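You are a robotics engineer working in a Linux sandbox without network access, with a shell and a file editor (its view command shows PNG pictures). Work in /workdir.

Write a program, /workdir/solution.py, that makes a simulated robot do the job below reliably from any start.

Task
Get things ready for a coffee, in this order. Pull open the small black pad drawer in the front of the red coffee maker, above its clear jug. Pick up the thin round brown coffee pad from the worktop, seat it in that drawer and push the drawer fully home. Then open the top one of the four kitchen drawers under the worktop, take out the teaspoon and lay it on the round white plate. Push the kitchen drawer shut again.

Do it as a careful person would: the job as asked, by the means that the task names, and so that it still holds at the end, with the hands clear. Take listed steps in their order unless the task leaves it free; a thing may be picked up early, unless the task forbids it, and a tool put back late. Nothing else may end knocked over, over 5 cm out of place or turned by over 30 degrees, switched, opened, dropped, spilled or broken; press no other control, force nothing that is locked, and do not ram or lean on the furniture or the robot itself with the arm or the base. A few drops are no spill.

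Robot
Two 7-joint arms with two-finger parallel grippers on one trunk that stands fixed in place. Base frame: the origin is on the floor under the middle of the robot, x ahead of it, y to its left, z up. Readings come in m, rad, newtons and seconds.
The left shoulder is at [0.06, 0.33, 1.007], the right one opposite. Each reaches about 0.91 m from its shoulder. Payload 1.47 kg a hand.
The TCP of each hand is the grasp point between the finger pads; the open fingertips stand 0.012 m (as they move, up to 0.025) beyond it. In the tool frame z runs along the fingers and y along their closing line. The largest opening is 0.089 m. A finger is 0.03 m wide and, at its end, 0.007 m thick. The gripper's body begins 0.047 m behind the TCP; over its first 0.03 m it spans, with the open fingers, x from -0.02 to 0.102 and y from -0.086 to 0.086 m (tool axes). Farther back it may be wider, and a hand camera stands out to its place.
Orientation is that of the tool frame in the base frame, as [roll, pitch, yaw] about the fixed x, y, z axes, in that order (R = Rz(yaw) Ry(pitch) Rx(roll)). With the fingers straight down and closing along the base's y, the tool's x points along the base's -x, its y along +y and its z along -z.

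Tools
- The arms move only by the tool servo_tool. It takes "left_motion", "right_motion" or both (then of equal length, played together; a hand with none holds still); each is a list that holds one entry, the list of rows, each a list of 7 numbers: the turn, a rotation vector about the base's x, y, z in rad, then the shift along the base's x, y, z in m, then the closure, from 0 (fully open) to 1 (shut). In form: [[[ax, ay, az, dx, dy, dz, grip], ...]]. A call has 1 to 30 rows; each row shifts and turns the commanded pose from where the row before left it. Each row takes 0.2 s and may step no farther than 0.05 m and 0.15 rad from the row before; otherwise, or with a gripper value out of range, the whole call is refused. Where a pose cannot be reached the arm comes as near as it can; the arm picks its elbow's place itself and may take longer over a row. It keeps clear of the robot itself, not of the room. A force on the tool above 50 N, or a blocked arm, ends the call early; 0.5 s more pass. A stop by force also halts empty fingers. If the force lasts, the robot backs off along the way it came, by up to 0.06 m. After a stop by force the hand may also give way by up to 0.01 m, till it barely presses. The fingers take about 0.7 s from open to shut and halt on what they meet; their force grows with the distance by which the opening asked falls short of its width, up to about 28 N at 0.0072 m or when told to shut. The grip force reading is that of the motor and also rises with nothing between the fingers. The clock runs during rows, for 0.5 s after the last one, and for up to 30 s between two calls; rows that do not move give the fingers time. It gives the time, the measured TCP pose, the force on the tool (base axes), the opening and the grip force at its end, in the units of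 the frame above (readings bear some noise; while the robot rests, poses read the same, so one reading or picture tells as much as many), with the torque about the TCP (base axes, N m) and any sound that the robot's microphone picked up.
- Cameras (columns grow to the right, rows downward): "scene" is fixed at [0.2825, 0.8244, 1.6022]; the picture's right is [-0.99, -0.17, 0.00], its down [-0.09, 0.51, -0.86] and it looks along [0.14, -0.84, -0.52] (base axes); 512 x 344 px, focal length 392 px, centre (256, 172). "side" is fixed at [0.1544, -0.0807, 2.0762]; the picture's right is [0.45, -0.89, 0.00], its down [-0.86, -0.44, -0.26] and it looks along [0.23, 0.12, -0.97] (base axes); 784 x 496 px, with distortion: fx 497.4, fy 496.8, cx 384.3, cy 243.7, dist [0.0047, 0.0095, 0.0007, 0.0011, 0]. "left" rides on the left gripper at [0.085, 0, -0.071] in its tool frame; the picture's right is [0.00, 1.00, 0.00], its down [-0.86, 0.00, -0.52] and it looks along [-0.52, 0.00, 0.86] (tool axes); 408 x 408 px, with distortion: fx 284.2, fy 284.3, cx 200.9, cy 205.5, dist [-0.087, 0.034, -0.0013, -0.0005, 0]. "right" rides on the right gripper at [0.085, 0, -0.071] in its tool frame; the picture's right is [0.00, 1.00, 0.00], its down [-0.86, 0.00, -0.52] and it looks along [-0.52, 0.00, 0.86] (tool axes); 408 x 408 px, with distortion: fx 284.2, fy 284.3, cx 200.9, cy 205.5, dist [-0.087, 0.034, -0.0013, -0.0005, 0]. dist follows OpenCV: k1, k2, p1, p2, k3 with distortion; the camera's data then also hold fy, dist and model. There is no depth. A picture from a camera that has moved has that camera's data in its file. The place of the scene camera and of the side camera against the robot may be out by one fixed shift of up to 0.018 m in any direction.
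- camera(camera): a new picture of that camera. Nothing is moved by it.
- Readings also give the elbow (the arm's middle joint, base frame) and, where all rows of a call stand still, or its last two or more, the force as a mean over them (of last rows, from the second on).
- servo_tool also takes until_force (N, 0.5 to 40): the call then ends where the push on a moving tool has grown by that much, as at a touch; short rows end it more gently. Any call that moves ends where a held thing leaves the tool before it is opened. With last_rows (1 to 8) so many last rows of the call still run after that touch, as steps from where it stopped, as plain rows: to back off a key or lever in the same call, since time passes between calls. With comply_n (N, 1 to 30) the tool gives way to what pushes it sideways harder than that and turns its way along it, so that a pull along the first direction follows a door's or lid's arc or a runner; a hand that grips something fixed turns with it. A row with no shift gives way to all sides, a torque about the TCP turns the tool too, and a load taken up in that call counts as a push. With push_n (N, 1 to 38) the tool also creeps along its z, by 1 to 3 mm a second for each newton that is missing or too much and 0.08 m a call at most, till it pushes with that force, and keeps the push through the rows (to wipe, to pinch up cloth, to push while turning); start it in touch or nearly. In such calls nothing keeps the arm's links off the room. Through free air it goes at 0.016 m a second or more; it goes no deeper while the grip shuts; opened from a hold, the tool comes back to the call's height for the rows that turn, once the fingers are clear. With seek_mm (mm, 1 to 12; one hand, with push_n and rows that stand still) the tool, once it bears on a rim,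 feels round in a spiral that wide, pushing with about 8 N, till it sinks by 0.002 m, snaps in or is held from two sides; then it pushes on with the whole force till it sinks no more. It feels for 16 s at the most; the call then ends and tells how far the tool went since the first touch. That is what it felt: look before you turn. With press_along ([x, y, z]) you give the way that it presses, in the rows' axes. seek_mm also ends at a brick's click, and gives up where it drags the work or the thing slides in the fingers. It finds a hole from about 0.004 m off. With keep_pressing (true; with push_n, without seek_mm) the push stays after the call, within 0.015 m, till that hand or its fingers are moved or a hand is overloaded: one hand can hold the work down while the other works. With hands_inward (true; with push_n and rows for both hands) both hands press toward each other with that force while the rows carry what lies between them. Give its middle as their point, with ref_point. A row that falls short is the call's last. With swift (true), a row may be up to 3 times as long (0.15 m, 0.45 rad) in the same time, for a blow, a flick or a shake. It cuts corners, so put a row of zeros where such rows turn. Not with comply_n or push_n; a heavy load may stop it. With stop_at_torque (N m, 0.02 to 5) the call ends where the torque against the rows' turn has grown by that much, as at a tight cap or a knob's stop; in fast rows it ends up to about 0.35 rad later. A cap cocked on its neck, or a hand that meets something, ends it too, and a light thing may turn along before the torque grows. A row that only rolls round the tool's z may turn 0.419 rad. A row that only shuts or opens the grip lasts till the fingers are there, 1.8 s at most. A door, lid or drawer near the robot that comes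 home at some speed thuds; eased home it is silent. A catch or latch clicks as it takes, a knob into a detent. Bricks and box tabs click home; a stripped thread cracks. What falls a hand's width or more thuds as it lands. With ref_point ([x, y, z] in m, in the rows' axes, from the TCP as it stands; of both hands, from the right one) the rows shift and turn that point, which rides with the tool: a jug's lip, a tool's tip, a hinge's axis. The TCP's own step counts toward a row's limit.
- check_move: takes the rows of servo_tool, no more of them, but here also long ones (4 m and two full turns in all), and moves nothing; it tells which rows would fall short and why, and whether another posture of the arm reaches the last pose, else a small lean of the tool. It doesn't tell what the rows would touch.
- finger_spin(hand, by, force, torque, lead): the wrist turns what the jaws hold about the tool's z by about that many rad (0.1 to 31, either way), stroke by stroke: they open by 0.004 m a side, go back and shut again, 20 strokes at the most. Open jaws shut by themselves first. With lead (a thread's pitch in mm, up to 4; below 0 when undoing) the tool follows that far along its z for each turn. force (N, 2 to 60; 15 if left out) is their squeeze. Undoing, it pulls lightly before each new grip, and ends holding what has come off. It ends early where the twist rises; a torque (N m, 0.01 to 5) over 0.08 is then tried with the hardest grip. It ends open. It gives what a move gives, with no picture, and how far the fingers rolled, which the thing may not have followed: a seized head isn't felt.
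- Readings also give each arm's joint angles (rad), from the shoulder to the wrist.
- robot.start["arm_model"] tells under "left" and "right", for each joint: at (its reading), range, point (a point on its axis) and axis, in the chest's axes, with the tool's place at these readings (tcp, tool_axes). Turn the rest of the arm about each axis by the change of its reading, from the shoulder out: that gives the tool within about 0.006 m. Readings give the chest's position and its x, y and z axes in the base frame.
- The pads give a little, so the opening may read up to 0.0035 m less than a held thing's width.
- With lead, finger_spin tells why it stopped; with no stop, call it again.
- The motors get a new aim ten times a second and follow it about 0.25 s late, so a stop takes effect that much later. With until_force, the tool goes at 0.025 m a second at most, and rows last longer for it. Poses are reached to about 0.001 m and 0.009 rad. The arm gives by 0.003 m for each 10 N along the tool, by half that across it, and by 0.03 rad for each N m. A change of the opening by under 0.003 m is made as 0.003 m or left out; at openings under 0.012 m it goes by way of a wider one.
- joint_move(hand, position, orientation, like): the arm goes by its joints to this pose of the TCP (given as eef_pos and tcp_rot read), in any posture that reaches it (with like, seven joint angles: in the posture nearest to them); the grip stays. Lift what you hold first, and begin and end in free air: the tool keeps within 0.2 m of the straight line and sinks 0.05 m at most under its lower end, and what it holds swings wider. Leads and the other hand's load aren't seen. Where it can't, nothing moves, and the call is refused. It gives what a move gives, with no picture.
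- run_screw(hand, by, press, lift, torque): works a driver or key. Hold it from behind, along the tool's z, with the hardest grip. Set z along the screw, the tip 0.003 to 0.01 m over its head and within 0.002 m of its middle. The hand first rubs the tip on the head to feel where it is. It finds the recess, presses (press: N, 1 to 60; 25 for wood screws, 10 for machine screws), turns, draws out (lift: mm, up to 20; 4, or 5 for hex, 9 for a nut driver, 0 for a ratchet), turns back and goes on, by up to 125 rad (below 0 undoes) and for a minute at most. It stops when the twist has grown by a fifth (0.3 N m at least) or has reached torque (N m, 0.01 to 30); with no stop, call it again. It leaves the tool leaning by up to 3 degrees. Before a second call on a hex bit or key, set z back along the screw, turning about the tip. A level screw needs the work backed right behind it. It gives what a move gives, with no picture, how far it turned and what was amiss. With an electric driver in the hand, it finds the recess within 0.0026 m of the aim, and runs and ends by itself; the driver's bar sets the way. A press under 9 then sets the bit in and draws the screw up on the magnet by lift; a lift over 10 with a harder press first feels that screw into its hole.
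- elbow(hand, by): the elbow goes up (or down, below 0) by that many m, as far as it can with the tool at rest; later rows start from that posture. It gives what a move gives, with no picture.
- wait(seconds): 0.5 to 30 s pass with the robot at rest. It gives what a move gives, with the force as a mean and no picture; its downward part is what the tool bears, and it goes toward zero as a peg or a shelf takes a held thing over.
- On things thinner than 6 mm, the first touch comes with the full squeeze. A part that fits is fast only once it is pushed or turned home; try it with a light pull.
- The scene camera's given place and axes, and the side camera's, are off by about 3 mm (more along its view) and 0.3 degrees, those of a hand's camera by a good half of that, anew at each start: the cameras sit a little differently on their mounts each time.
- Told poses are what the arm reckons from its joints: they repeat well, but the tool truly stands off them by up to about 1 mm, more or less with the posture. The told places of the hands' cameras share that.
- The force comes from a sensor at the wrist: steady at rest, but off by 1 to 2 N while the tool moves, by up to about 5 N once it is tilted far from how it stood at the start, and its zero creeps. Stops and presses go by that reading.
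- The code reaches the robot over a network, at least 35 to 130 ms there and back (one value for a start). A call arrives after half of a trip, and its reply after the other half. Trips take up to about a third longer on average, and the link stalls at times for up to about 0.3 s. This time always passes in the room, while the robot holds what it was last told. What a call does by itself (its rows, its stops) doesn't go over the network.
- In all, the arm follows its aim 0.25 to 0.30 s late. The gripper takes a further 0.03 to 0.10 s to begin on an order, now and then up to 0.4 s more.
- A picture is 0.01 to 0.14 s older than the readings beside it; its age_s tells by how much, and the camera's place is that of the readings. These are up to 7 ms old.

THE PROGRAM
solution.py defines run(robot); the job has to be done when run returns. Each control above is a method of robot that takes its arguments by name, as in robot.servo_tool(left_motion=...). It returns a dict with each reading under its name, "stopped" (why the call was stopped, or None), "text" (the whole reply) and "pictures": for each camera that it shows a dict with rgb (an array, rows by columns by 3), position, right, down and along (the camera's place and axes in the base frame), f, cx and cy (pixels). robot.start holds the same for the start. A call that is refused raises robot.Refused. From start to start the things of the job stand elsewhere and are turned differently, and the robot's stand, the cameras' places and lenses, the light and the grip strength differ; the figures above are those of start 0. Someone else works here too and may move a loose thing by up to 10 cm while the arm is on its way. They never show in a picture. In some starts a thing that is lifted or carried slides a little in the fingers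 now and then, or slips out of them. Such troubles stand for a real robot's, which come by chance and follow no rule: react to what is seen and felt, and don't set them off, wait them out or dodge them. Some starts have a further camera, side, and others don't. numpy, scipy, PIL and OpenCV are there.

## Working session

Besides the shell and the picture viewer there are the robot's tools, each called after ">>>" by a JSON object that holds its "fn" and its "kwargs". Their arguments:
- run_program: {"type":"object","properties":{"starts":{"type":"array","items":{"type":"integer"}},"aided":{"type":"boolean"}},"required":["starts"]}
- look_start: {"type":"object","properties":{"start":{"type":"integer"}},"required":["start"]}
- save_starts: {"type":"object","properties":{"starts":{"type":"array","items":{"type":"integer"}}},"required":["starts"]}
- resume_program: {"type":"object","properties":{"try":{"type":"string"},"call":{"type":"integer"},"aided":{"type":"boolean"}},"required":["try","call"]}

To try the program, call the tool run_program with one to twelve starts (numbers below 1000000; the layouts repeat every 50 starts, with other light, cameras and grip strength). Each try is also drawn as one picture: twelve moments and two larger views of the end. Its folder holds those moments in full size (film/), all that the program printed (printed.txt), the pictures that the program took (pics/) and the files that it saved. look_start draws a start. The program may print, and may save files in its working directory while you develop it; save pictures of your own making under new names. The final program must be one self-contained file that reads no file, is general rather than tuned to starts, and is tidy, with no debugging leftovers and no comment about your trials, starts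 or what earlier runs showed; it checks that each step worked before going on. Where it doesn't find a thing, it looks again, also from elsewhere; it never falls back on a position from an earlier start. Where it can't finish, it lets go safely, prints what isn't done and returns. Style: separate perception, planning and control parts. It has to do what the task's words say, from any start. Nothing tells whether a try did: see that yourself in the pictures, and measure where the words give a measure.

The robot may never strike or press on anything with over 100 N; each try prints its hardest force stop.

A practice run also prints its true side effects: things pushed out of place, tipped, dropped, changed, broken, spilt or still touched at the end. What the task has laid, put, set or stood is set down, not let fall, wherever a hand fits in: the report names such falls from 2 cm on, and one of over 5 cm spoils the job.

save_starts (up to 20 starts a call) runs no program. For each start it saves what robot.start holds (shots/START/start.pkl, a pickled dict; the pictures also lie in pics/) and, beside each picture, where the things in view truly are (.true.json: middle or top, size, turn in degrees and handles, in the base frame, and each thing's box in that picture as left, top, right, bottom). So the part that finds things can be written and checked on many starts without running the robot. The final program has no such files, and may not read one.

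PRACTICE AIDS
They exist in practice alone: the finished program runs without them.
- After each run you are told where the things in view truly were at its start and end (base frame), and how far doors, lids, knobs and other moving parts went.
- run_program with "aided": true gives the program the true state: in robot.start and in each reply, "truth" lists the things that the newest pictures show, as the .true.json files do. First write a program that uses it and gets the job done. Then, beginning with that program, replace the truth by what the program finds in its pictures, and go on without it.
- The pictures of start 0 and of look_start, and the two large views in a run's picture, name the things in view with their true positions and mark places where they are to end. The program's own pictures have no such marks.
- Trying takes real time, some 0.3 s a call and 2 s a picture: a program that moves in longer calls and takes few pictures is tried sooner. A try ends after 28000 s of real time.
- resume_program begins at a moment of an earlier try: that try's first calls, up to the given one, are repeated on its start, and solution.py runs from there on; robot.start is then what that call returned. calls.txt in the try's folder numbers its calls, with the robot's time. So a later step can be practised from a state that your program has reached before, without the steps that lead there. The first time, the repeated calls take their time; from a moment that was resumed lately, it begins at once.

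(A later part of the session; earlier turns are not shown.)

View /workdir/view/m1.png

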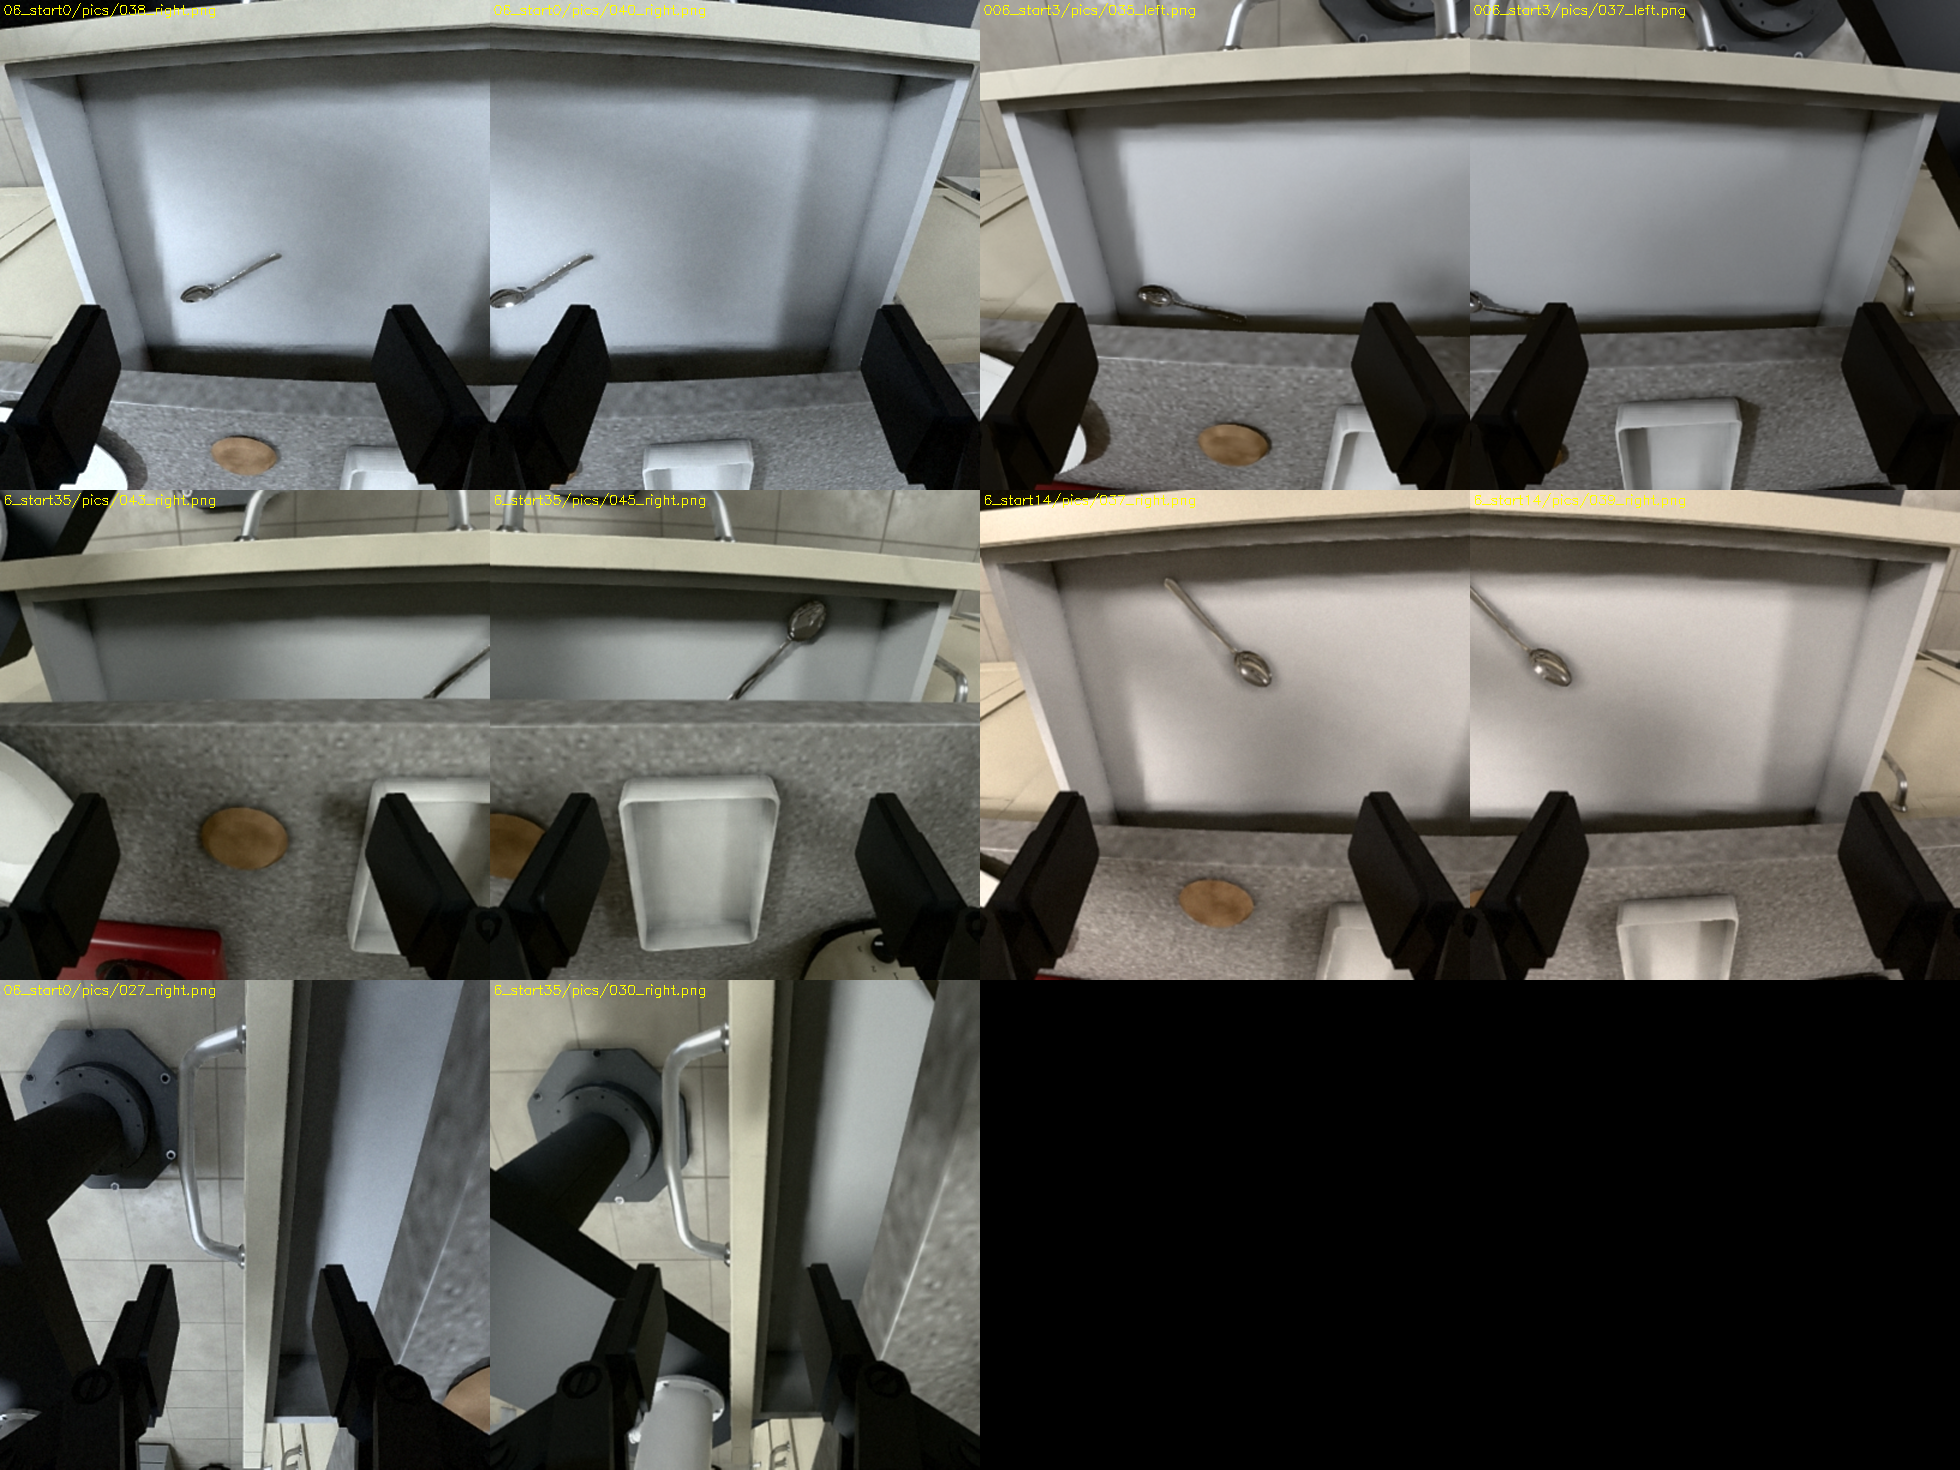

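View /workdir/runs/006_start35/film.png

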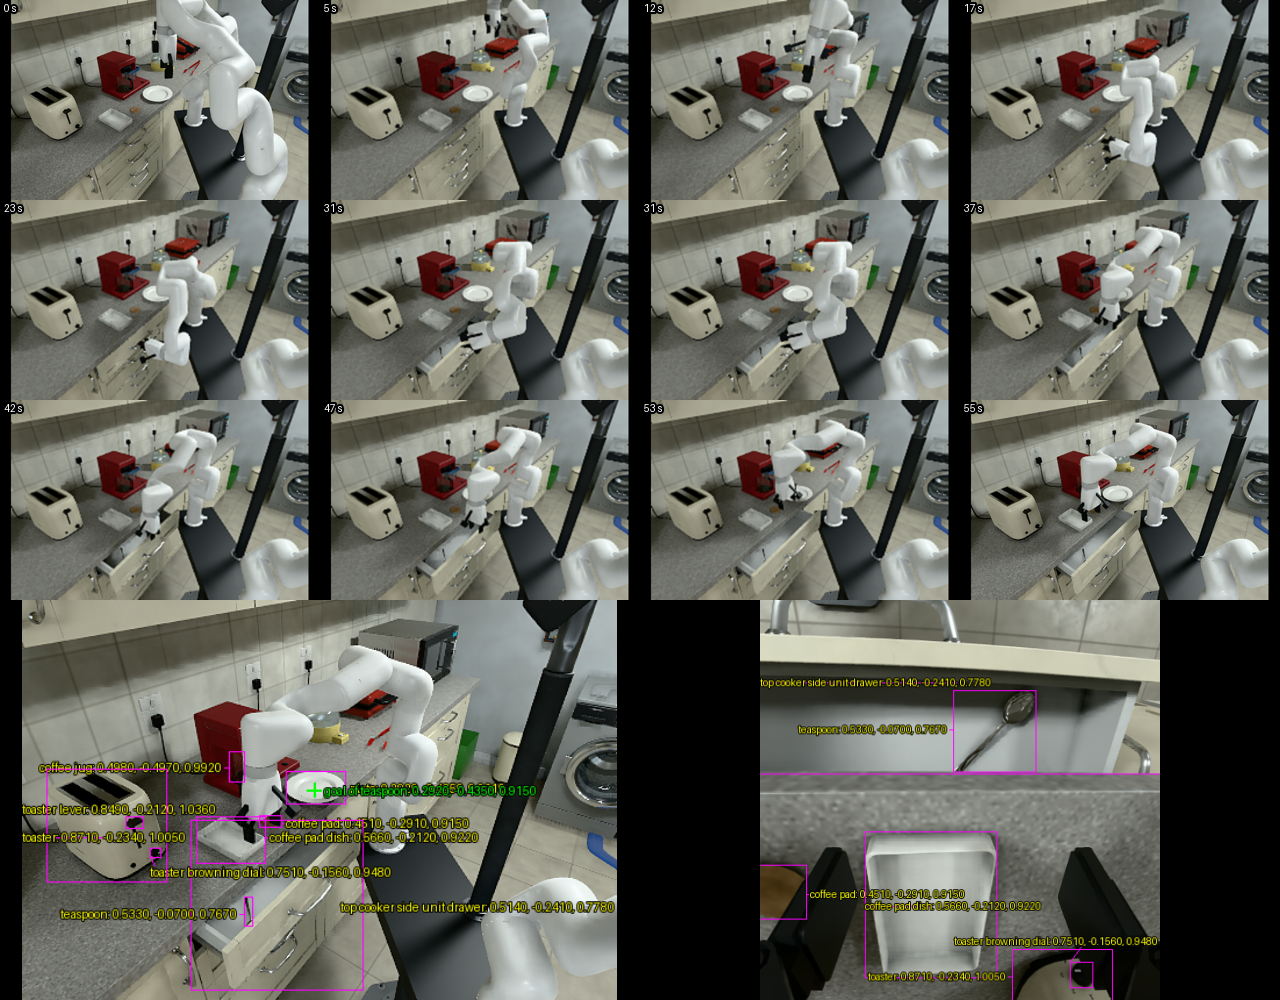

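```bash
cd /workdir; ls; ls dev src runs; wc -l src/* dev/*; cat src/a_geometry.py src/b_shapes.py
```

```text
dev
pics
runs
shots
solution.py
src
start0
view
dev:
base.py
cam.py
e1.py
e2.py
e3.py
e4.py
fake.py
mont.py
scene0.py
truth.py

runs:
003_start0
004_start0
005_start0
006_start0
006_start1
006_start14
006_start3
006_start35
006_start5

src:
a_geometry.py
b_shapes.py
d_planning.py
e_control.py
  103 src/a_geometry.py
   45 src/b_shapes.py
  185 src/d_planning.py
   85 src/e_control.py
   74 dev/base.py
   27 dev/cam.py
   18 dev/e1.py
   35 dev/e2.py
   41 dev/e3.py
   23 dev/e4.py
   31 dev/fake.py
   15 dev/mont.py
   81 dev/scene0.py
   22 dev/truth.py
  785 total
"""Get things ready for a coffee: a pad into the coffee maker, a teaspoon onto the plate.

Parts: geometry, the shapes of the things, perception, planning, control, the job.
All lengths are in metres, angles in radians, places in the robot's base frame unless
a Frame is named.
"""
from collections import namedtuple
from dataclasses import dataclass, field, replace
from itertools import product

import cv2
import numpy as np
from scipy import ndimage, optimize
from scipy.spatial.transform import Rotation

# ======================================================================================
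# Geometry
# ======================================================================================

HANDS = ("left", "right")
UP = np.array([0.0, 0.0, 1.0])
rad = np.radians


class Trouble(Exception):
    """A step could not be done."""


def turn(axis, angle):
    return Rotation.from_euler(axis, angle).as_matrix()


def tool_axes(heading, lean=0.0, roll=0.0):
    """Fingers down, tipped forward by lean towards heading, then rolled about themselves.

    With no roll they close across the heading and the camera trails behind them."""
    return turn("z", heading) @ turn("y", -lean) @ np.diag([-1.0, 1.0, -1.0]) @ turn("z", roll)


def bearing(vector):
    return float(np.arctan2(vector[1], vector[0]))


def wrapped(angle):
    return (angle + np.pi) % (2 * np.pi) - np.pi


class Pose(namedtuple("Pose", "position axes")):
    """Place and orientation of a tool."""

    def shifted(self, offset):
        return Pose(self.position + offset, self.axes)

    def backed(self, distance):
        return self.shifted(-distance * self.axes[:, 2])

    def gap_to(self, other):
        """The shift and the rotation vector that lead to the other pose."""
        return other.position - self.position, Rotation.from_matrix(other.axes @ self.axes.T).as_rotvec()


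@dataclass(frozen=True)
class Frame:
    """An upright frame. For furniture and appliances x points into them, y to the left."""
    origin: np.ndarray
    heading: float

    @property
    def axes(self):
        cos, sin = np.cos(self.heading), np.sin(self.heading)
        return np.array([[cos, -sin, 0.0], [sin, cos, 0.0], [0.0, 0.0, 1.0]])

    @property
    def inward(self):
        return self.axes[:, 0]

    def to_base(self, local):
        return self.origin + np.asarray(local, float) @ self.axes.T

    def to_local(self, points):
        return (np.asarray(points, float) - self.origin) @ self.axes

    def moved(self, local):
        return Frame(self.to_base(local), self.heading)


BASE = Frame(np.zeros(3), 0.0)


@dataclass(frozen=True)
class Box:
    """An obstacle. The fingertips may touch it if it is marked so."""
    frame: Frame
    low: tuple
    high: tuple
    touchable: bool = False

    def distance(self, points):
        local = self.frame.to_local(points)
        beyond = np.maximum(np.subtract(self.low, local), local - self.high)
        return np.linalg.norm(np.maximum(beyond, 0), axis=-1) + np.minimum(beyond.max(axis=-1), 0)


# ======================================================================================
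# Shapes: the build of the robot and of the things it handles (never their places)
# ======================================================================================

FULL_OPENING = 0.089
FINGER_HALF_WIDTH = 0.016
STAND_FRONT = 0.16
STAND = [Box(BASE, (-0.14, -0.47, 0.70), (STAND_FRONT, 0.47, 0.752)),
         Box(BASE, (-0.14, -0.04, 0.75), (-0.06, 0.04, 1.45)),
         Box(BASE, (-0.17, -0.13, 1.45), (0.03, 0.13, 1.65))]

# Kitchen units, from the upper front edge of the worktop.
WORKTOP_THICKNESS = 0.04
UNIT_SETBACK = 0.028
LOW_THINGS = 0.035
APPLIANCE_SETBACK, APPLIANCE_HEIGHT = 0.19, 0.26
CUPBOARD_SETBACK, CUPBOARD_HEIGHT = 0.25, 0.53

# Kitchen drawer, from the middle of its handle's bar.
BAR_RADIUS, BAR_HALF_SPAN = 0.006, 0.08
FRONT_FACE, FRONT_BACK, FRONT_TOP, FRONT_HALF_WIDTH = 0.030, 0.050, 0.072, 0.25
TRAY_FLOOR, TRAY_HALF_WIDTH, TRAY_RIM, TRAY_BACK = -0.037, 0.21, 0.05, 0.49


def finger_reach(width):
    """How far the fingertips stand beyond the TCP at this opening."""
    return np.sqrt(0.055 ** 2 - (width / 2 - 0.0087) ** 2) - 0.0305


FINGERTIP_BALLS = 4


def hand_balls(width):
    """Balls (x, y, z, radius) in the tool frame that cover a hand, fingertips first."""
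    tip, half = finger_reach(width), width / 2
    knuckle = np.array([0.0, 0.043 + 0.4 * width, -0.044 - 0.27 * width, 0.010])
    right = [(0.010, half + 0.003, tip - 0.005, 0.006), (-0.010, half + 0.003, tip - 0.005, 0.006),
             (0.009, half + 0.006, tip - 0.024, 0.008), (-0.009, half + 0.006, tip - 0.024, 0.008),
             (0.0, half + 0.008, tip - 0.046, 0.015), knuckle,
             (0.0, 0.030, -0.068, 0.026), (0.0, 0.022, -0.100, 0.033), (0.0, 0.014, -0.135, 0.039)]
    sides = [np.multiply(ball, (1, side, 1, 1)) for ball in right for side in (1, -1)]
    return np.array(sides + [(0.095, 0.0, -0.084, 0.021), (0.06, 0.0, -0.108, 0.015), (-0.04, 0.0, -0.102, 0.028),
                             (0.0, 0.0, -0.180, 0.052), (0.0, 0.0, -0.220, 0.050), (0.0, 0.0, -0.255, 0.055)])
```

```bash
cd /workdir; cat src/d_planning.py src/e_control.py
```

```text
# ======================================================================================
# Planning: postures and paths that are in reach and keep clear
# ======================================================================================

class Chain:
    """Kinematics of one arm, for many postures at once."""

    def __init__(self, start, hand):
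        model = start["arm_model"][hand]
        chest, axes = np.array(start["chest position"]), np.array(start["chest axes"])
        self.rest = np.array(model["at"])
        self.points = np.array(model["point"]) @ axes + chest
        self.axes = np.array(model["axis"]) @ axes
        self.axes /= np.linalg.norm(self.axes, axis=1, keepdims=True)
        self.tool = Pose(np.array(model["tcp"]) @ axes + chest, (np.array(model["tool_axes"]) @ axes).T)
        self.shoulder = self.points[0]
        self.skew = np.cross(np.eye(3)[None], self.axes[:, None])
        self.low, self.high = np.array(model["range"]).T
        self.high[3], self.low[5], self.high[5] = 2.85, -1.25, 2.7  # folded further, the arm meets itself

    def forward(self, postures):
        """Tool poses, and the points and axes of the joints."""
        angles = (postures - self.rest)[..., None, None]
        turns = np.eye(3) + np.sin(angles) * self.skew + (1 - np.cos(angles)) * (self.skew @ self.skew)
        rotation, shift = np.broadcast_to(np.eye(3), turns.shape[:-3] + (3, 3)), 0.0
        points, axes = [], []
        for joint in range(7):
            points.append(rotation @ self.points[joint] + shift)
            axes.append(rotation @ self.axes[joint])
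            rotation = rotation @ turns[..., joint, :, :]
            shift = points[-1] - rotation @ self.points[joint]
        tool = Pose(rotation @ self.tool.position + shift, rotation @ self.tool.axes)
        return tool, np.stack(points, -2), np.stack(axes, -2)

    def solve(self, goals, postures, rounds):
        """Move the joints by the least amount towards the goals, as the arm's own servo does."""
        for done in range(rounds + 1):
            tool, points, axes = self.forward(postures)
            twist = Rotation.from_matrix(goals.axes @ tool.axes.swapaxes(-1, -2)).as_rotvec()
            error = np.concatenate([goals.position - tool.position, 0.3 * twist], -1)
            if done == rounds:
                return postures, np.linalg.norm(error, axis=-1)
            jacobian = np.concatenate([np.cross(axes, tool.position[:, None] - points), 0.3 * axes], -1)
            gram = jacobian.swapaxes(-1, -2) @ jacobian + 1e-4 * np.eye(6)
            step = (jacobian @ np.linalg.solve(gram, error[..., None]))[..., 0]
            step *= np.minimum(1, 0.4 / (np.abs(step).max(-1, keepdims=True) + 1e-9))
            postures = np.clip(postures + step, self.low, self.high)

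    def seeds(self, target, count, generator):
        """Assorted postures with the elbow high that face the target."""
        seeds = generator.normal([0, -0.1, 0, 1.7, 0, 1.2, 0], [0.6, 0.4, 0.7, 0.4, 0.8, 0.6, 0], (count, 7))
        seeds[:, 0] += bearing(target - self.shoulder) * np.sign(self.axes[0, 2])
        seeds[:, 6] = np.linspace(-2.6, 2.6, count)
        return np.clip(seeds, self.low, self.high)

    def balls(self, postures, width):
        """Middles and radii of balls that cover the hand and the moving links."""
        tool, points, _ = self.forward(postures)
        hand = hand_balls(width)
        shoulder, elbow, wrist = points[..., 0, :], points[..., 3, :], points[..., 5, :]
        links = [wrist, 0.75 * wrist + 0.25 * elbow, 0.5 * (wrist + elbow), 0.25 * wrist + 0.75 * elbow,
                 elbow, 0.7 * elbow + 0.3 * shoulder]
        middles = tool.position[..., None, :] + hand[:, :3] @ tool.axes.swapaxes(-1, -2)
        return (np.concatenate([middles, np.stack(links, -2)], -2),
                np.concatenate([hand[:, 3], [0.085, 0.075, 0.08, 0.09, 0.10, 0.085]]))

    def column(self):
        return Box(Frame(self.shoulder, 0.0), (-0.06, -0.06, -0.27), (0.06, 0.06, 0.05))


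@dataclass
class Option:
    """One way to do a step: tool poses to pass in straight lines, and what speaks against it."""
    hand: str
    poses: list
    width: float
    penalty: float = 0.0
    notes: dict = field(default_factory=dict)


Plan = namedtuple("Plan", "option route")


class Planner:
    """Chooses among options, and finds the joint route to the chosen one's first pose."""
    SEEDS = 9
    COMFORT = 0.03

    def __init__(self, start):
        self.chains = {hand: Chain(start, hand) for hand in HANDS}
        self.generator = np.random.default_rng(0)

    def bearing_from(self, hand, point):
        return bearing(point - self.chains[hand].shoulder)

    def clearances(self, hand, postures, width, boxes, joints):
        """Free distance of each ball of the arm from the boxes, the stand and the other arm."""
        middles, radii = self.chains[hand].balls(postures, width)
        free = np.full(middles.shape[:-1], np.inf)
        for box in [*boxes, *STAND, *(chain.column() for chain in self.chains.values())]:
            first = FINGERTIP_BALLS if box.touchable else 0
            free[..., first:] = np.minimum(free[..., first:], box.distance(middles[..., first:, :]))
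        other = HANDS[1 - HANDS.index(hand)]
        others, sizes = self.chains[other].balls(joints[other], FULL_OPENING)
        for middle, size in zip(others, sizes):
            if size > 0.02:
                free = np.minimum(free, np.linalg.norm(middles - middle, axis=-1) - size - 0.02)
        return free - radii

    def rate(self, options, boxes, joints, from_here=False):
        """(cost, option, first posture) for every workable posture of one hand's options."""
        hand, chain = options[0].hand, self.chains[options[0].hand]
        seeds = joints[hand][None]
        if not from_here:
            seeds = np.vstack([seeds, chain.seeds(options[0].poses[0].position, self.SEEDS, self.generator)])
        which = np.repeat(np.arange(len(options)), len(seeds))
        positions = np.array([[pose.position for pose in option.poses] for option in options])
        axes = np.array([[pose.axes for pose in option.poses] for option in options])
        postures, error = chain.solve(Pose(positions[which, 0], axes[which, 0]), np.tile(seeds, (len(options), 1)), 30)
        which, path = which[error < 5e-4], postures[error < 5e-4, None]
        for leg in range(positions.shape[1] - 1):
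            shifts = positions[:, leg + 1] - positions[:, leg]
            twists = Rotation.from_matrix(axes[:, leg + 1] @ axes[:, leg].swapaxes(-1, -2)).as_rotvec()
            steps = 1 + int(max(np.linalg.norm(shifts, axis=1).max() / 0.025, np.linalg.norm(twists, axis=1).max() / 0.1))
            for share in np.linspace(0, 1, steps + 1)[1:]:
                if not len(which):
                    return []
                goals = Pose((positions[:, leg] + share * shifts)[which],
                             (Rotation.from_rotvec(share * twists).as_matrix() @ axes[:, leg])[which])
                postures, error = chain.solve(goals, path[:, -1], 3)
                smooth = (error < 1e-3) & (np.abs(postures - path[:, -1]).max(1) < 0.35)
                which, path = which[smooth], np.concatenate([path, postures[:, None]], 1)[smooth]
        if not len(which):
            return []
        slack = np.minimum(path - chain.low, chain.high - path).min(1)
        free = self.clearances(hand, path, options[0].width, boxes, joints).min(1)
        travel = np.abs(path[:, 0] - joints[hand]) @ [1, 1, 0.7, 0.7, 0.4, 0.4, 0.25]
        cost = (2.0 * np.square(np.maximum(0, 1 - free / self.COMFORT)).sum(1)
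                + 3.0 * np.square(np.maximum(0, 1 - slack / 0.4)).sum(1)
                + 3.0 * np.square(np.maximum(0, 1 - path[:, :, 3].min(1) / 0.9))
                + 0.25 * travel + 0.2 * np.abs(path[:, :, 2]).max(1))
        workable = (slack.min(1) > 0.08) & (free.min(1) > 0.002) & (path[:, :, 3].min(1) > 0.45)
        return [(cost[i] + options[which[i]].penalty, options[which[i]], path[i, 0]) for i in np.flatnonzero(workable)]

    def route(self, hand, goal, width, boxes, joints):
        """Postures that lead to the goal posture on a clear way, or None."""
        chain, start = self.chains[hand], joints[hand]
        wanted = np.minimum(self.clearances(hand, np.array([start, goal]), width, boxes, joints).min(0) - 0.005, 0.035)

        def clear(starts, goals):
            shares = np.linspace(0, 1, 25)[:, None, None]
            free = self.clearances(hand, starts + shares * (goals - starts), width, boxes, joints)
            return (free >= wanted).all(axis=(0, 2))

        if clear(start[None], goal[None])[0]:
            return [goal]
        for spread in (0.25, 0.5, 0.9):
            shares = self.generator.uniform(0, 1, (150, 7))
            vias = start + shares * (goal - start) + self.generator.normal(0, spread, (150, 7))
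            vias = np.clip(vias, chain.low + 0.2, chain.high - 0.2)
            vias = vias[clear(start[None], vias)]
            vias = vias[clear(vias, goal[None])]
            if len(vias):
                lengths = np.linalg.norm(vias - start, axis=1) + np.linalg.norm(vias - goal, axis=1)
                return [vias[np.argmin(lengths)], goal]
        return None

    def choose(self, options, boxes, travel_boxes, joints):
        """The best option that has a clear route to its first pose, or None."""
        rated = []
        for hand in HANDS:
            own = [option for option in options if option.hand == hand]
            rated += self.rate(own, boxes, joints) if own else []
        for _, option, posture in sorted(rated, key=lambda entry: entry[0])[:12]:
            route = self.route(option.hand, posture, FULL_OPENING, travel_boxes, joints)
            if route:
                return Plan(option, route)
        return None

    def choose_from_here(self, options, boxes, joints):
        """The best option whose first pose is the present one, kept in the present posture."""
        rated = self.rate(options, boxes, joints, from_here=True)
        return min(rated, key=lambda entry: entry[0])[1] if rated else None


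# ======================================================================================
# Control: moving the arms and reading the sensors
# ======================================================================================

class Arms:
    """The robot's controls, in terms of poses."""
    FAST, SLOW, CREEP = 0.035, 0.012, 0.002  # length of a row

    def __init__(self, robot, chains):
        self.robot, self.chains, self.readings = robot, chains, robot.start
        self.closure = {hand: float(np.clip(1 - self.width(hand) / FULL_OPENING, 0, 1)) for hand in HANDS}

    def pose(self, hand):
        return Pose(np.array(self.readings[hand + "_eef_pos"]),
                    Rotation.from_euler("xyz", self.readings[hand + "_tcp_rot"]).as_matrix())

    def joints(self):
        return {hand: np.array(self.readings[hand + "_joint angles"]) for hand in HANDS}

    def width(self, hand):
        return self.readings[hand + "_width"]

    def force(self, hand):
        return np.array(self.readings[hand + "_ft_force"])

    def picture(self, camera):
        return self.robot.camera(camera=camera)["pictures"][camera]

    def play(self, hand, rows, **limits):
        """Play rows of (turn, shift); tells whether all of them ran."""
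        rows = [[*map(float, twist), *map(float, shift), self.closure[hand]] for twist, shift in rows]
        for first in range(0, len(rows), 30):
            self.readings = self.robot.servo_tool(**{hand + "_motion": [rows[first:first + 30]]}, **limits)
            if self.readings["stopped"]:
                return False
        return True

    def line(self, hand, *poses, step=FAST, **limits):
        """Move through the poses in straight lines; tells whether nothing stopped the move."""
        rows, here = [], self.pose(hand)
        for pose in poses:
            shift, twist = here.gap_to(pose)
            count = 1 + int(max(np.linalg.norm(shift) / step, np.linalg.norm(twist) / 0.12))
            rows += [(twist / count, shift / count)] * count
            here = pose
        return self.play(hand, rows, **limits)

    def go(self, hand, *poses, step=FAST):
        """Move through free air, and make sure of arriving."""
        for leg in (poses, poses[-1:], poses[-1:]):
            if not self.line(hand, *leg, step=step):
                raise Trouble(f"the {hand} arm was stopped: {self.readings['stopped']}")
            shift, twist = self.pose(hand).gap_to(poses[-1])
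            if np.linalg.norm(shift) < 0.003 and np.linalg.norm(twist) < 0.03:
                return
        if np.linalg.norm(shift) > 0.01 or np.linalg.norm(twist) > 0.08:
            raise Trouble(f"the {hand} arm fell short of its aim")

    def feel(self, hand, offset, force, step=CREEP):
        """Shift the tool until it meets that force; tells whether it did."""
        return not self.line(hand, self.pose(hand).shifted(offset), step=step, until_force=force)

    def set_width(self, hand, width):
        """Open or shut the fingers; gives the opening they came to."""
        self.closure[hand] = float(np.clip(1 - width / FULL_OPENING, 0, 1))
        self.play(hand, [(np.zeros(3), np.zeros(3))])
        return self.width(hand)

    def travel(self, hand, route):
        """Follow a route of postures in short stages, so that the arm keeps to it."""
        for goal in route:
            start = self.joints()[hand]
            stages = 1 + int(np.max(np.abs(goal - start) * [1, 1, 1, 1, 0.8, 0.8, 0.4]) / 0.8)
            for posture in np.linspace(start, goal, stages + 1)[1:]:
                tool = self.chains[hand].forward(posture)[0]
                try:
                    self.readings = self.robot.joint_move(
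                        hand=hand, position=tool.position.tolist(), like=posture.tolist(),
                        orientation=Rotation.from_matrix(tool.axes).as_euler("xyz").tolist())
                except self.robot.Refused as refusal:
                    raise Trouble(f"the {hand} arm refused its route: {refusal}") from refusal
                if self.readings["stopped"] or np.abs(self.joints()[hand] - posture).max() > 0.4:
                    raise Trouble(f"the {hand} arm left its route")
```

```bash
cd /workdir; cat dev/scene0.py dev/e4.py dev/fake.py dev/truth.py dev/cam.py dev/mont.py
```

```text
@dataclass
class Scene:
    kitchen: Frame = None
    maker: Frame = None
    handle: Frame = None
    drawer_out: float = 0.0

    def boxes(self, travel=False):
        k = self.kitchen
        boxes = [Box(k, (0, -3, -WORKTOP_THICKNESS), (1, 3, LOW_THINGS if travel else 0), not travel),
                 Box(k, (APPLIANCE_SETBACK, -3, 0), (1, 3, APPLIANCE_HEIGHT)),
                 Box(k, (CUPBOARD_SETBACK, -3, CUPBOARD_HEIGHT), (1, 3, 2))]
        if travel: boxes.append(Box(k, (-0.015, -3, -1), (1, 3, 0)))
        if self.drawer_out<0.02:
            boxes.append(Box(k, (UNIT_SETBACK, -3, -1), (1, 3, 0), not travel))
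        else:
            h=self.handle.moved((-self.drawer_out,0,0))
            boxes.append(Box(h,(-0.01,-FRONT_HALF_WIDTH,-FRONT_TOP),(1,FRONT_HALF_WIDTH,FRONT_TOP)))
        return boxes

def camera_pose(mount, eye, target, up_hint):
    z=(target-eye)/np.linalg.norm(target-eye); x=np.cross(up_hint,z); x/=np.linalg.norm(x); y=np.cross(z,x)
    axes=np.c_[x,y,z]@mount.axes.T
    return Pose(eye-axes@mount.position,axes)

class Dev:
    def __init__(s,robot):
        s.robot=robot; s.planner=Planner(robot.start); s.arms=Arms(robot,s.planner.chains); s.scene=Scene()
        t=s.truth={x['name']:x for x in robot.start['truth']}
        d=t['top cooker side unit drawer']; yaw=bearing(-np.array(d['axis']))
        s.scene.handle=Frame(np.array(d['handles'][0]),yaw)
        s.scene.kitchen=s.scene.handle.moved((0.002,0,0.114))
        s.scene.maker=Frame(np.array(t['coffee maker pad drawer']['handles'][0]),yaw).moved((0.073,0,-0.185))
        p=robot.start['pictures']['left']; tool=s.arms.pose('left')
        s.mount=Pose(tool.axes.T@(p['position']-tool.position),tool.axes.T@np.c_[p['right'],p['down'],p['along']])
        s.n=0
    def show(s,h,tag):
        l=s.arms.readings
        print(tag,h,'t',l['t'],'p',l[h+'_eef_pos'],'F',l[h+'_ft_force'],'w',l[h+'_width'],'q',np.round(l[h+'_joint angles'],2),'stop',l['stopped'])
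    def start(s,options,boxes,tag):
        plan=s.planner.choose(options,boxes,s.scene.boxes(True),s.arms.joints())
        if plan is None: raise Trouble('no plan '+tag)
        o=plan.option
        print('PLAN',tag,o.hand,o.notes,len(plan.route),np.round(plan.route[-1],2))
        s.arms.travel(o.hand,plan.route); s.show(o.hand,tag)
        return o
    def park(s,hand):
        sh=s.planner.chains[hand].shoulder; side=np.sign(sh[1])
        os=[Option(hand,[Pose(sh+turn('z',side*rad(a))@[0.3,0,0.26],tool_axes(side*rad(a)+r))],FULL_OPENING,abs(a-70)/40,dict(a=a)) for a in (50,70,90) for r in rad([-90,0,90])]
        s.start(os,s.scene.boxes(True),'park')
    def look(s,name,target,eyes,hands=HANDS):
        os=[Option(h,[camera_pose(s.mount,e,target,turn('z',s.scene.kitchen.heading+rad(r))@[1,0,0.5])],FULL_OPENING,abs(r)/60,dict(r=r)) for h in hands for e in eyes for r in (-60,-30,0,30,60)]
        o=s.start(os,s.scene.boxes(True),'look '+name); s.pic(o.hand,name); return o.hand
    def pic(s,cam,name):
        import pickle
        rep=s.robot.camera(camera=cam)
        for x in rep.get('truth',[]): s.truth[x['name']]=x
        s.n+=1
        if 'rgb' in rep['pictures'][cam]: pickle.dump((rep['pictures'][cam],rep.get('truth'),{k:v for k,v in s.arms.readings.items() if k not in('pictures','arm_model','text')},cam),open('%02d_%s.pkl'%(s.n,name),'wb'))

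def handle_options(scene,start,end):
    os=[]
    for hand,lean,roll,swing,along in product(HANDS,(55,65,75),(90,-90),(-40,-20,0,20,40),(-0.03,0.03)):
        axes=tool_axes(scene.handle.heading,rad(lean),rad(roll))@turn('y',rad(swing))
        a,b=(Pose(scene.handle.to_base((-out,along,0)),axes).backed(0.004) for out in (start,end))
        os.append(Option(hand,[a.backed(0.07),a,b,b.backed(0.06)],0.04,abs(swing)/60,dict(lean=lean,roll=roll,swing=swing,along=along)))
    return os
def rim_options(scene,start,end):
    os=[]
    for hand,lean,roll,along in product(HANDS,(-20,0,20),(0,180),(-0.18,-0.12,-0.06,0,0.06,0.12,0.18)):
        axes=tool_axes(scene.handle.heading+rad(90),rad(lean),rad(roll))
        a,b=(Pose(scene.handle.to_base(((FRONT_FACE+FRONT_BACK)/2-out,along,FRONT_TOP+0.004)),axes) for out in (start,end))
        os.append(Option(hand,[a.shifted(0.08*UP),a,b,b.shifted(0.08*UP)],0.05,abs(lean)/40+3*abs(along),dict(lean=lean,roll=roll,along=along)))
    return os
def widest(scene):
    best=0
    for out in np.arange(0.05,0.42,0.005):
        front=scene.handle.to_base(np.c_[np.full(51,FRONT_FACE-out),np.linspace(-FRONT_HALF_WIDTH,FRONT_HALF_WIDTH,51),np.full(51,-0.06)])
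        if STAND[0].distance(front).min()<0.012: break
        best=out
    return best
def run(robot):
    s=Dev(robot); A=s.arms; sc=s.scene
    s.park('left'); s.park('right')
    o=s.start(handle_options(sc,0,0.12),sc.boxes(),'handle'); h=o.hand
    A.set_width(h,0.04); A.go(h,o.poses[0]); A.line(h,o.poses[1],step=0.012); s.show(h,'at')
    A.set_width(h,0); s.show(h,'grip')
    for x in (0.004,0.01,0.03,0.12):
        A.line(h,o.poses[1].shifted(-x*sc.handle.inward),step=0.012); s.show(h,'pull')
    A.set_width(h,0.04); A.go(h,o.poses[3]); sc.drawer_out=0.12
    d=widest(sc); print('widest',d)
    b=sc.boxes(True); sc.drawer_out=0; boxes=sc.boxes(); sc.drawer_out=0.12
    plan=s.planner.choose(rim_options(sc,0.12,d),boxes,b,A.joints())
    if plan.option.hand!=h: s.park(h)
    o=s.start(rim_options(sc,0.12,d),boxes,'rim'); h=o.hand
    A.set_width(h,0.05); A.go(h,o.poses[0]); s.pic(h,'rim'); print(s.truth['top cooker side unit drawer'].get('now')); A.feel(h,o.poses[1].position-o.poses[0].position,10,0.005); s.show(h,'at')
    A.set_width(h,0); s.show(h,'grip')
    A.line(h,A.pose(h).shifted(o.poses[2].position-o.poses[1].position),step=0.012); s.show(h,'pull')
    A.set_width(h,0.05); A.go(h,o.poses[3]); sc.drawer_out=d; A.set_width(h,0.089)
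    for y in (-0.1,0.1):
        s.look('drawer',sc.handle.to_base((0.25-d,y,TRAY_FLOOR)),[sc.handle.to_base((x-d,y+dy,0.3)) for x in (0.06,0.1) for dy in (-.05,0,0.05)],[h])
    print('DRAWER',s.truth['top cooker side unit drawer'])
    t=s.truth.get('teaspoon')
    if t: print('SPOON',np.round(sc.handle.to_local(t['centre'])+[s.truth['top cooker side unit drawer']['now'],0,0],3),t['yaw']-np.degrees(sc.handle.heading),t['size'],'out',d)
"""Kinematic stand-in for the robot, to try plans offline."""
import sys; sys.path.insert(0,'/workdir/dev')
import truth as TR, numpy as np
from scipy.spatial.transform import Rotation
class Fake:
    class Refused(Exception): pass
    def __init__(s,n,ns):
        s.start=TR.start(n); s.start['truth']=list(TR.truth(n).values()); s.ns=ns
        s.ch={h:ns['Chain'](s.start,h) for h in ('left','right')}; s.rd=dict(s.start)
    def set(s,h,q):
        t=s.ch[h].forward(q)[0]; s.rd=dict(s.rd); s.rd[h+'_joint angles']=list(q); s.rd[h+'_eef_pos']=[round(float(x),4) for x in t.position]
        s.rd[h+'_tcp_rot']=list(Rotation.from_matrix(t.axes).as_euler('xyz')); return s.rd
    def joint_move(s,hand,position,orientation,like): return s.set(hand,np.array(like))
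    def camera(s,camera): return dict(pictures={camera:{}},truth=[])
    def servo_tool(s,**kw):
        for h in s.ch:
            if h+'_motion' in kw:
                q=np.array(s.rd[h+'_joint angles']); t=s.ch[h].forward(q)[0]; p,R=t
                for row in kw[h+'_motion'][0]:
                    p=p+row[3:6]; R=Rotation.from_rotvec(row[:3]).as_matrix()@R
                    q=s.ch[h].solve(s.ns['Pose'](p[None],R[None]),q[None],4)[0][0]
                s.set(h,q); s.rd[h+'_width']=0.089*(1-row[6])
        return s.rd
if __name__=='__main__':
    import time,types
    m=types.ModuleType('sol'); sys.modules['sol']=m; ns=m.__dict__; exec(open('/workdir/solution.py').read(),ns)
    for n in map(int,sys.argv[1:]):
        print('=== start',n); t=time.time()
        try: ns['run'](Fake(n,ns))
        except ns['Trouble'] as e: print('TROUBLE',e)
        print('TIME',round(time.time()-t,1))
import pickle, json, glob
import numpy as np
def truth(s):
    th={}
    for f in glob.glob(f'/workdir/shots/{s}/pics/*.true.json'):
        for t in json.load(open(f))['things']:
            th[t['name']]=t
    return th
def start(s):
    return pickle.load(open(f'/workdir/shots/{s}/start.pkl','rb'))
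def frame(th):
    d=th['top cooker side unit drawer']
    v=np.array(d['centre'][:2])-np.array(d['handles'][0][:2])
    a=-np.array(d['axis'][:2]); yaw=np.arctan2(a[1],a[0])
    return np.array(d['handles'][0][:2]),yaw
if __name__=='__main__':
  for s in range(40):
    th=truth(s); d=start(s)
    o,yaw=frame(th)
    R=np.array([[np.cos(yaw),np.sin(yaw)],[-np.sin(yaw),np.cos(yaw)]])
    f=lambda p:np.round(R@(np.array(p[:2])-o),3)
    print(s,'yaw',round(np.degrees(yaw)),'H',o,'robot',f([0,0]),'cm',f(th['coffee maker pad drawer']['handles'][0]),th['coffee maker pad drawer']['axis'][:2],'pad',f(th['coffee pad']['centre']),'plate',f(th['plate 2h']['top']) if 'plate 2h' in th else None,'dish',f(th['coffee pad dish']['centre']) if 'coffee pad dish' in th else None,'side' in d['pictures'], d['pictures']['left']['f'], d['pictures']['left']['rgb'].shape[:2], d['chest position'][2])
import json, numpy as np, cv2
def load(path):
    p=json.load(open(path.replace('.png','.json'))); p['rgb']=cv2.imread(path)[:,:,::-1].copy(); return p
def K(p): return np.array([[p['f'],0,p['cx']],[0,p.get('fy',p['f']),p['cy']],[0,0,1.]])
def D(p): return np.array(p.get('dist',[0]*5),float)
def A(p): return np.array([p['right'],p['down'],p['along']],float)
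def ray(p,uv):
    n=cv2.undistortPoints(np.array(uv,float).reshape(-1,1,2),K(p),D(p)).reshape(-1,2)
    d=np.c_[n,np.ones(len(n))]@A(p); d/=np.linalg.norm(d,axis=1)[:,None]
    return d if np.ndim(uv)>1 else d[0]
def proj(p,X):
    X=np.array(X,float); c=(X.reshape(-1,3)-p['position'])@A(p).T
    x,y=c[:,0]/c[:,2],c[:,1]/c[:,2]; k1,k2,p1,p2,k3=D(p); r=x*x+y*y; g=1+k1*r+k2*r*r+k3*r**3
    u=x*g+2*p1*x*y+p2*(r+2*x*x); v=y*g+p1*(r+2*y*y)+2*p2*x*y
    return np.c_[u*p['f']+p['cx'],v*p.get('fy',p['f'])+p['cy']].reshape(X.shape[:-1]+(2,))
def tri(obs):
    M=np.zeros((3,3)); b=np.zeros(3)
    for p,uv in obs:
        d=ray(p,uv); P=np.eye(3)-np.outer(d,d); M+=P; b+=P@np.array(p['position'])
    X=np.linalg.solve(M,b)
    return np.round(X,4),[np.round(np.linalg.norm(proj(p,X)-uv),1) for p,uv in obs]
def onplane(p,uv,ax,val):
    d=ray(p,uv); o=np.array(p['position']); return o+d*((val-o[ax])/d[...,ax])[...,None]
def ortho(p,o,u,v,nu,nv,res):
    g=np.array(o)+np.arange(nu)[None,:,None]*res*np.array(u)+np.arange(nv)[:,None,None]*res*np.array(v)
    m=proj(p,g).astype(np.float32)
    return cv2.remap(p['rgb'],m[...,0],m[...,1],cv2.INTER_CUBIC)
import sys, cv2, numpy as np
def mont(files, out, cols=4, scale=1.0, labels=None):
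    ims=[cv2.imread(f) if isinstance(f,str) else f for f in files]
    ims=[cv2.resize(i,None,fx=scale,fy=scale,interpolation=cv2.INTER_CUBIC if scale>1 else cv2.INTER_AREA) for i in ims]
    h=max(i.shape[0] for i in ims); w=max(i.shape[1] for i in ims)
    rows=(len(ims)+cols-1)//cols
    M=np.zeros((rows*h,cols*w,3),np.uint8)
    for k,i in enumerate(ims):
        r,c=divmod(k,cols)
        M[r*h:r*h+i.shape[0],c*w:c*w+i.shape[1]]=i
        lab=labels[k] if labels else (files[k][-28:] if isinstance(files[k],str) else str(k))
        cv2.putText(M,lab,(c*w+3,r*h+14),cv2.FONT_HERSHEY_SIMPLEX,0.45,(0,255,255),1)
    cv2.imwrite(out,M)
if __name__=='__main__':
    mont(sys.argv[4:],sys.argv[1],int(sys.argv[2]),float(sys.argv[3]))
```

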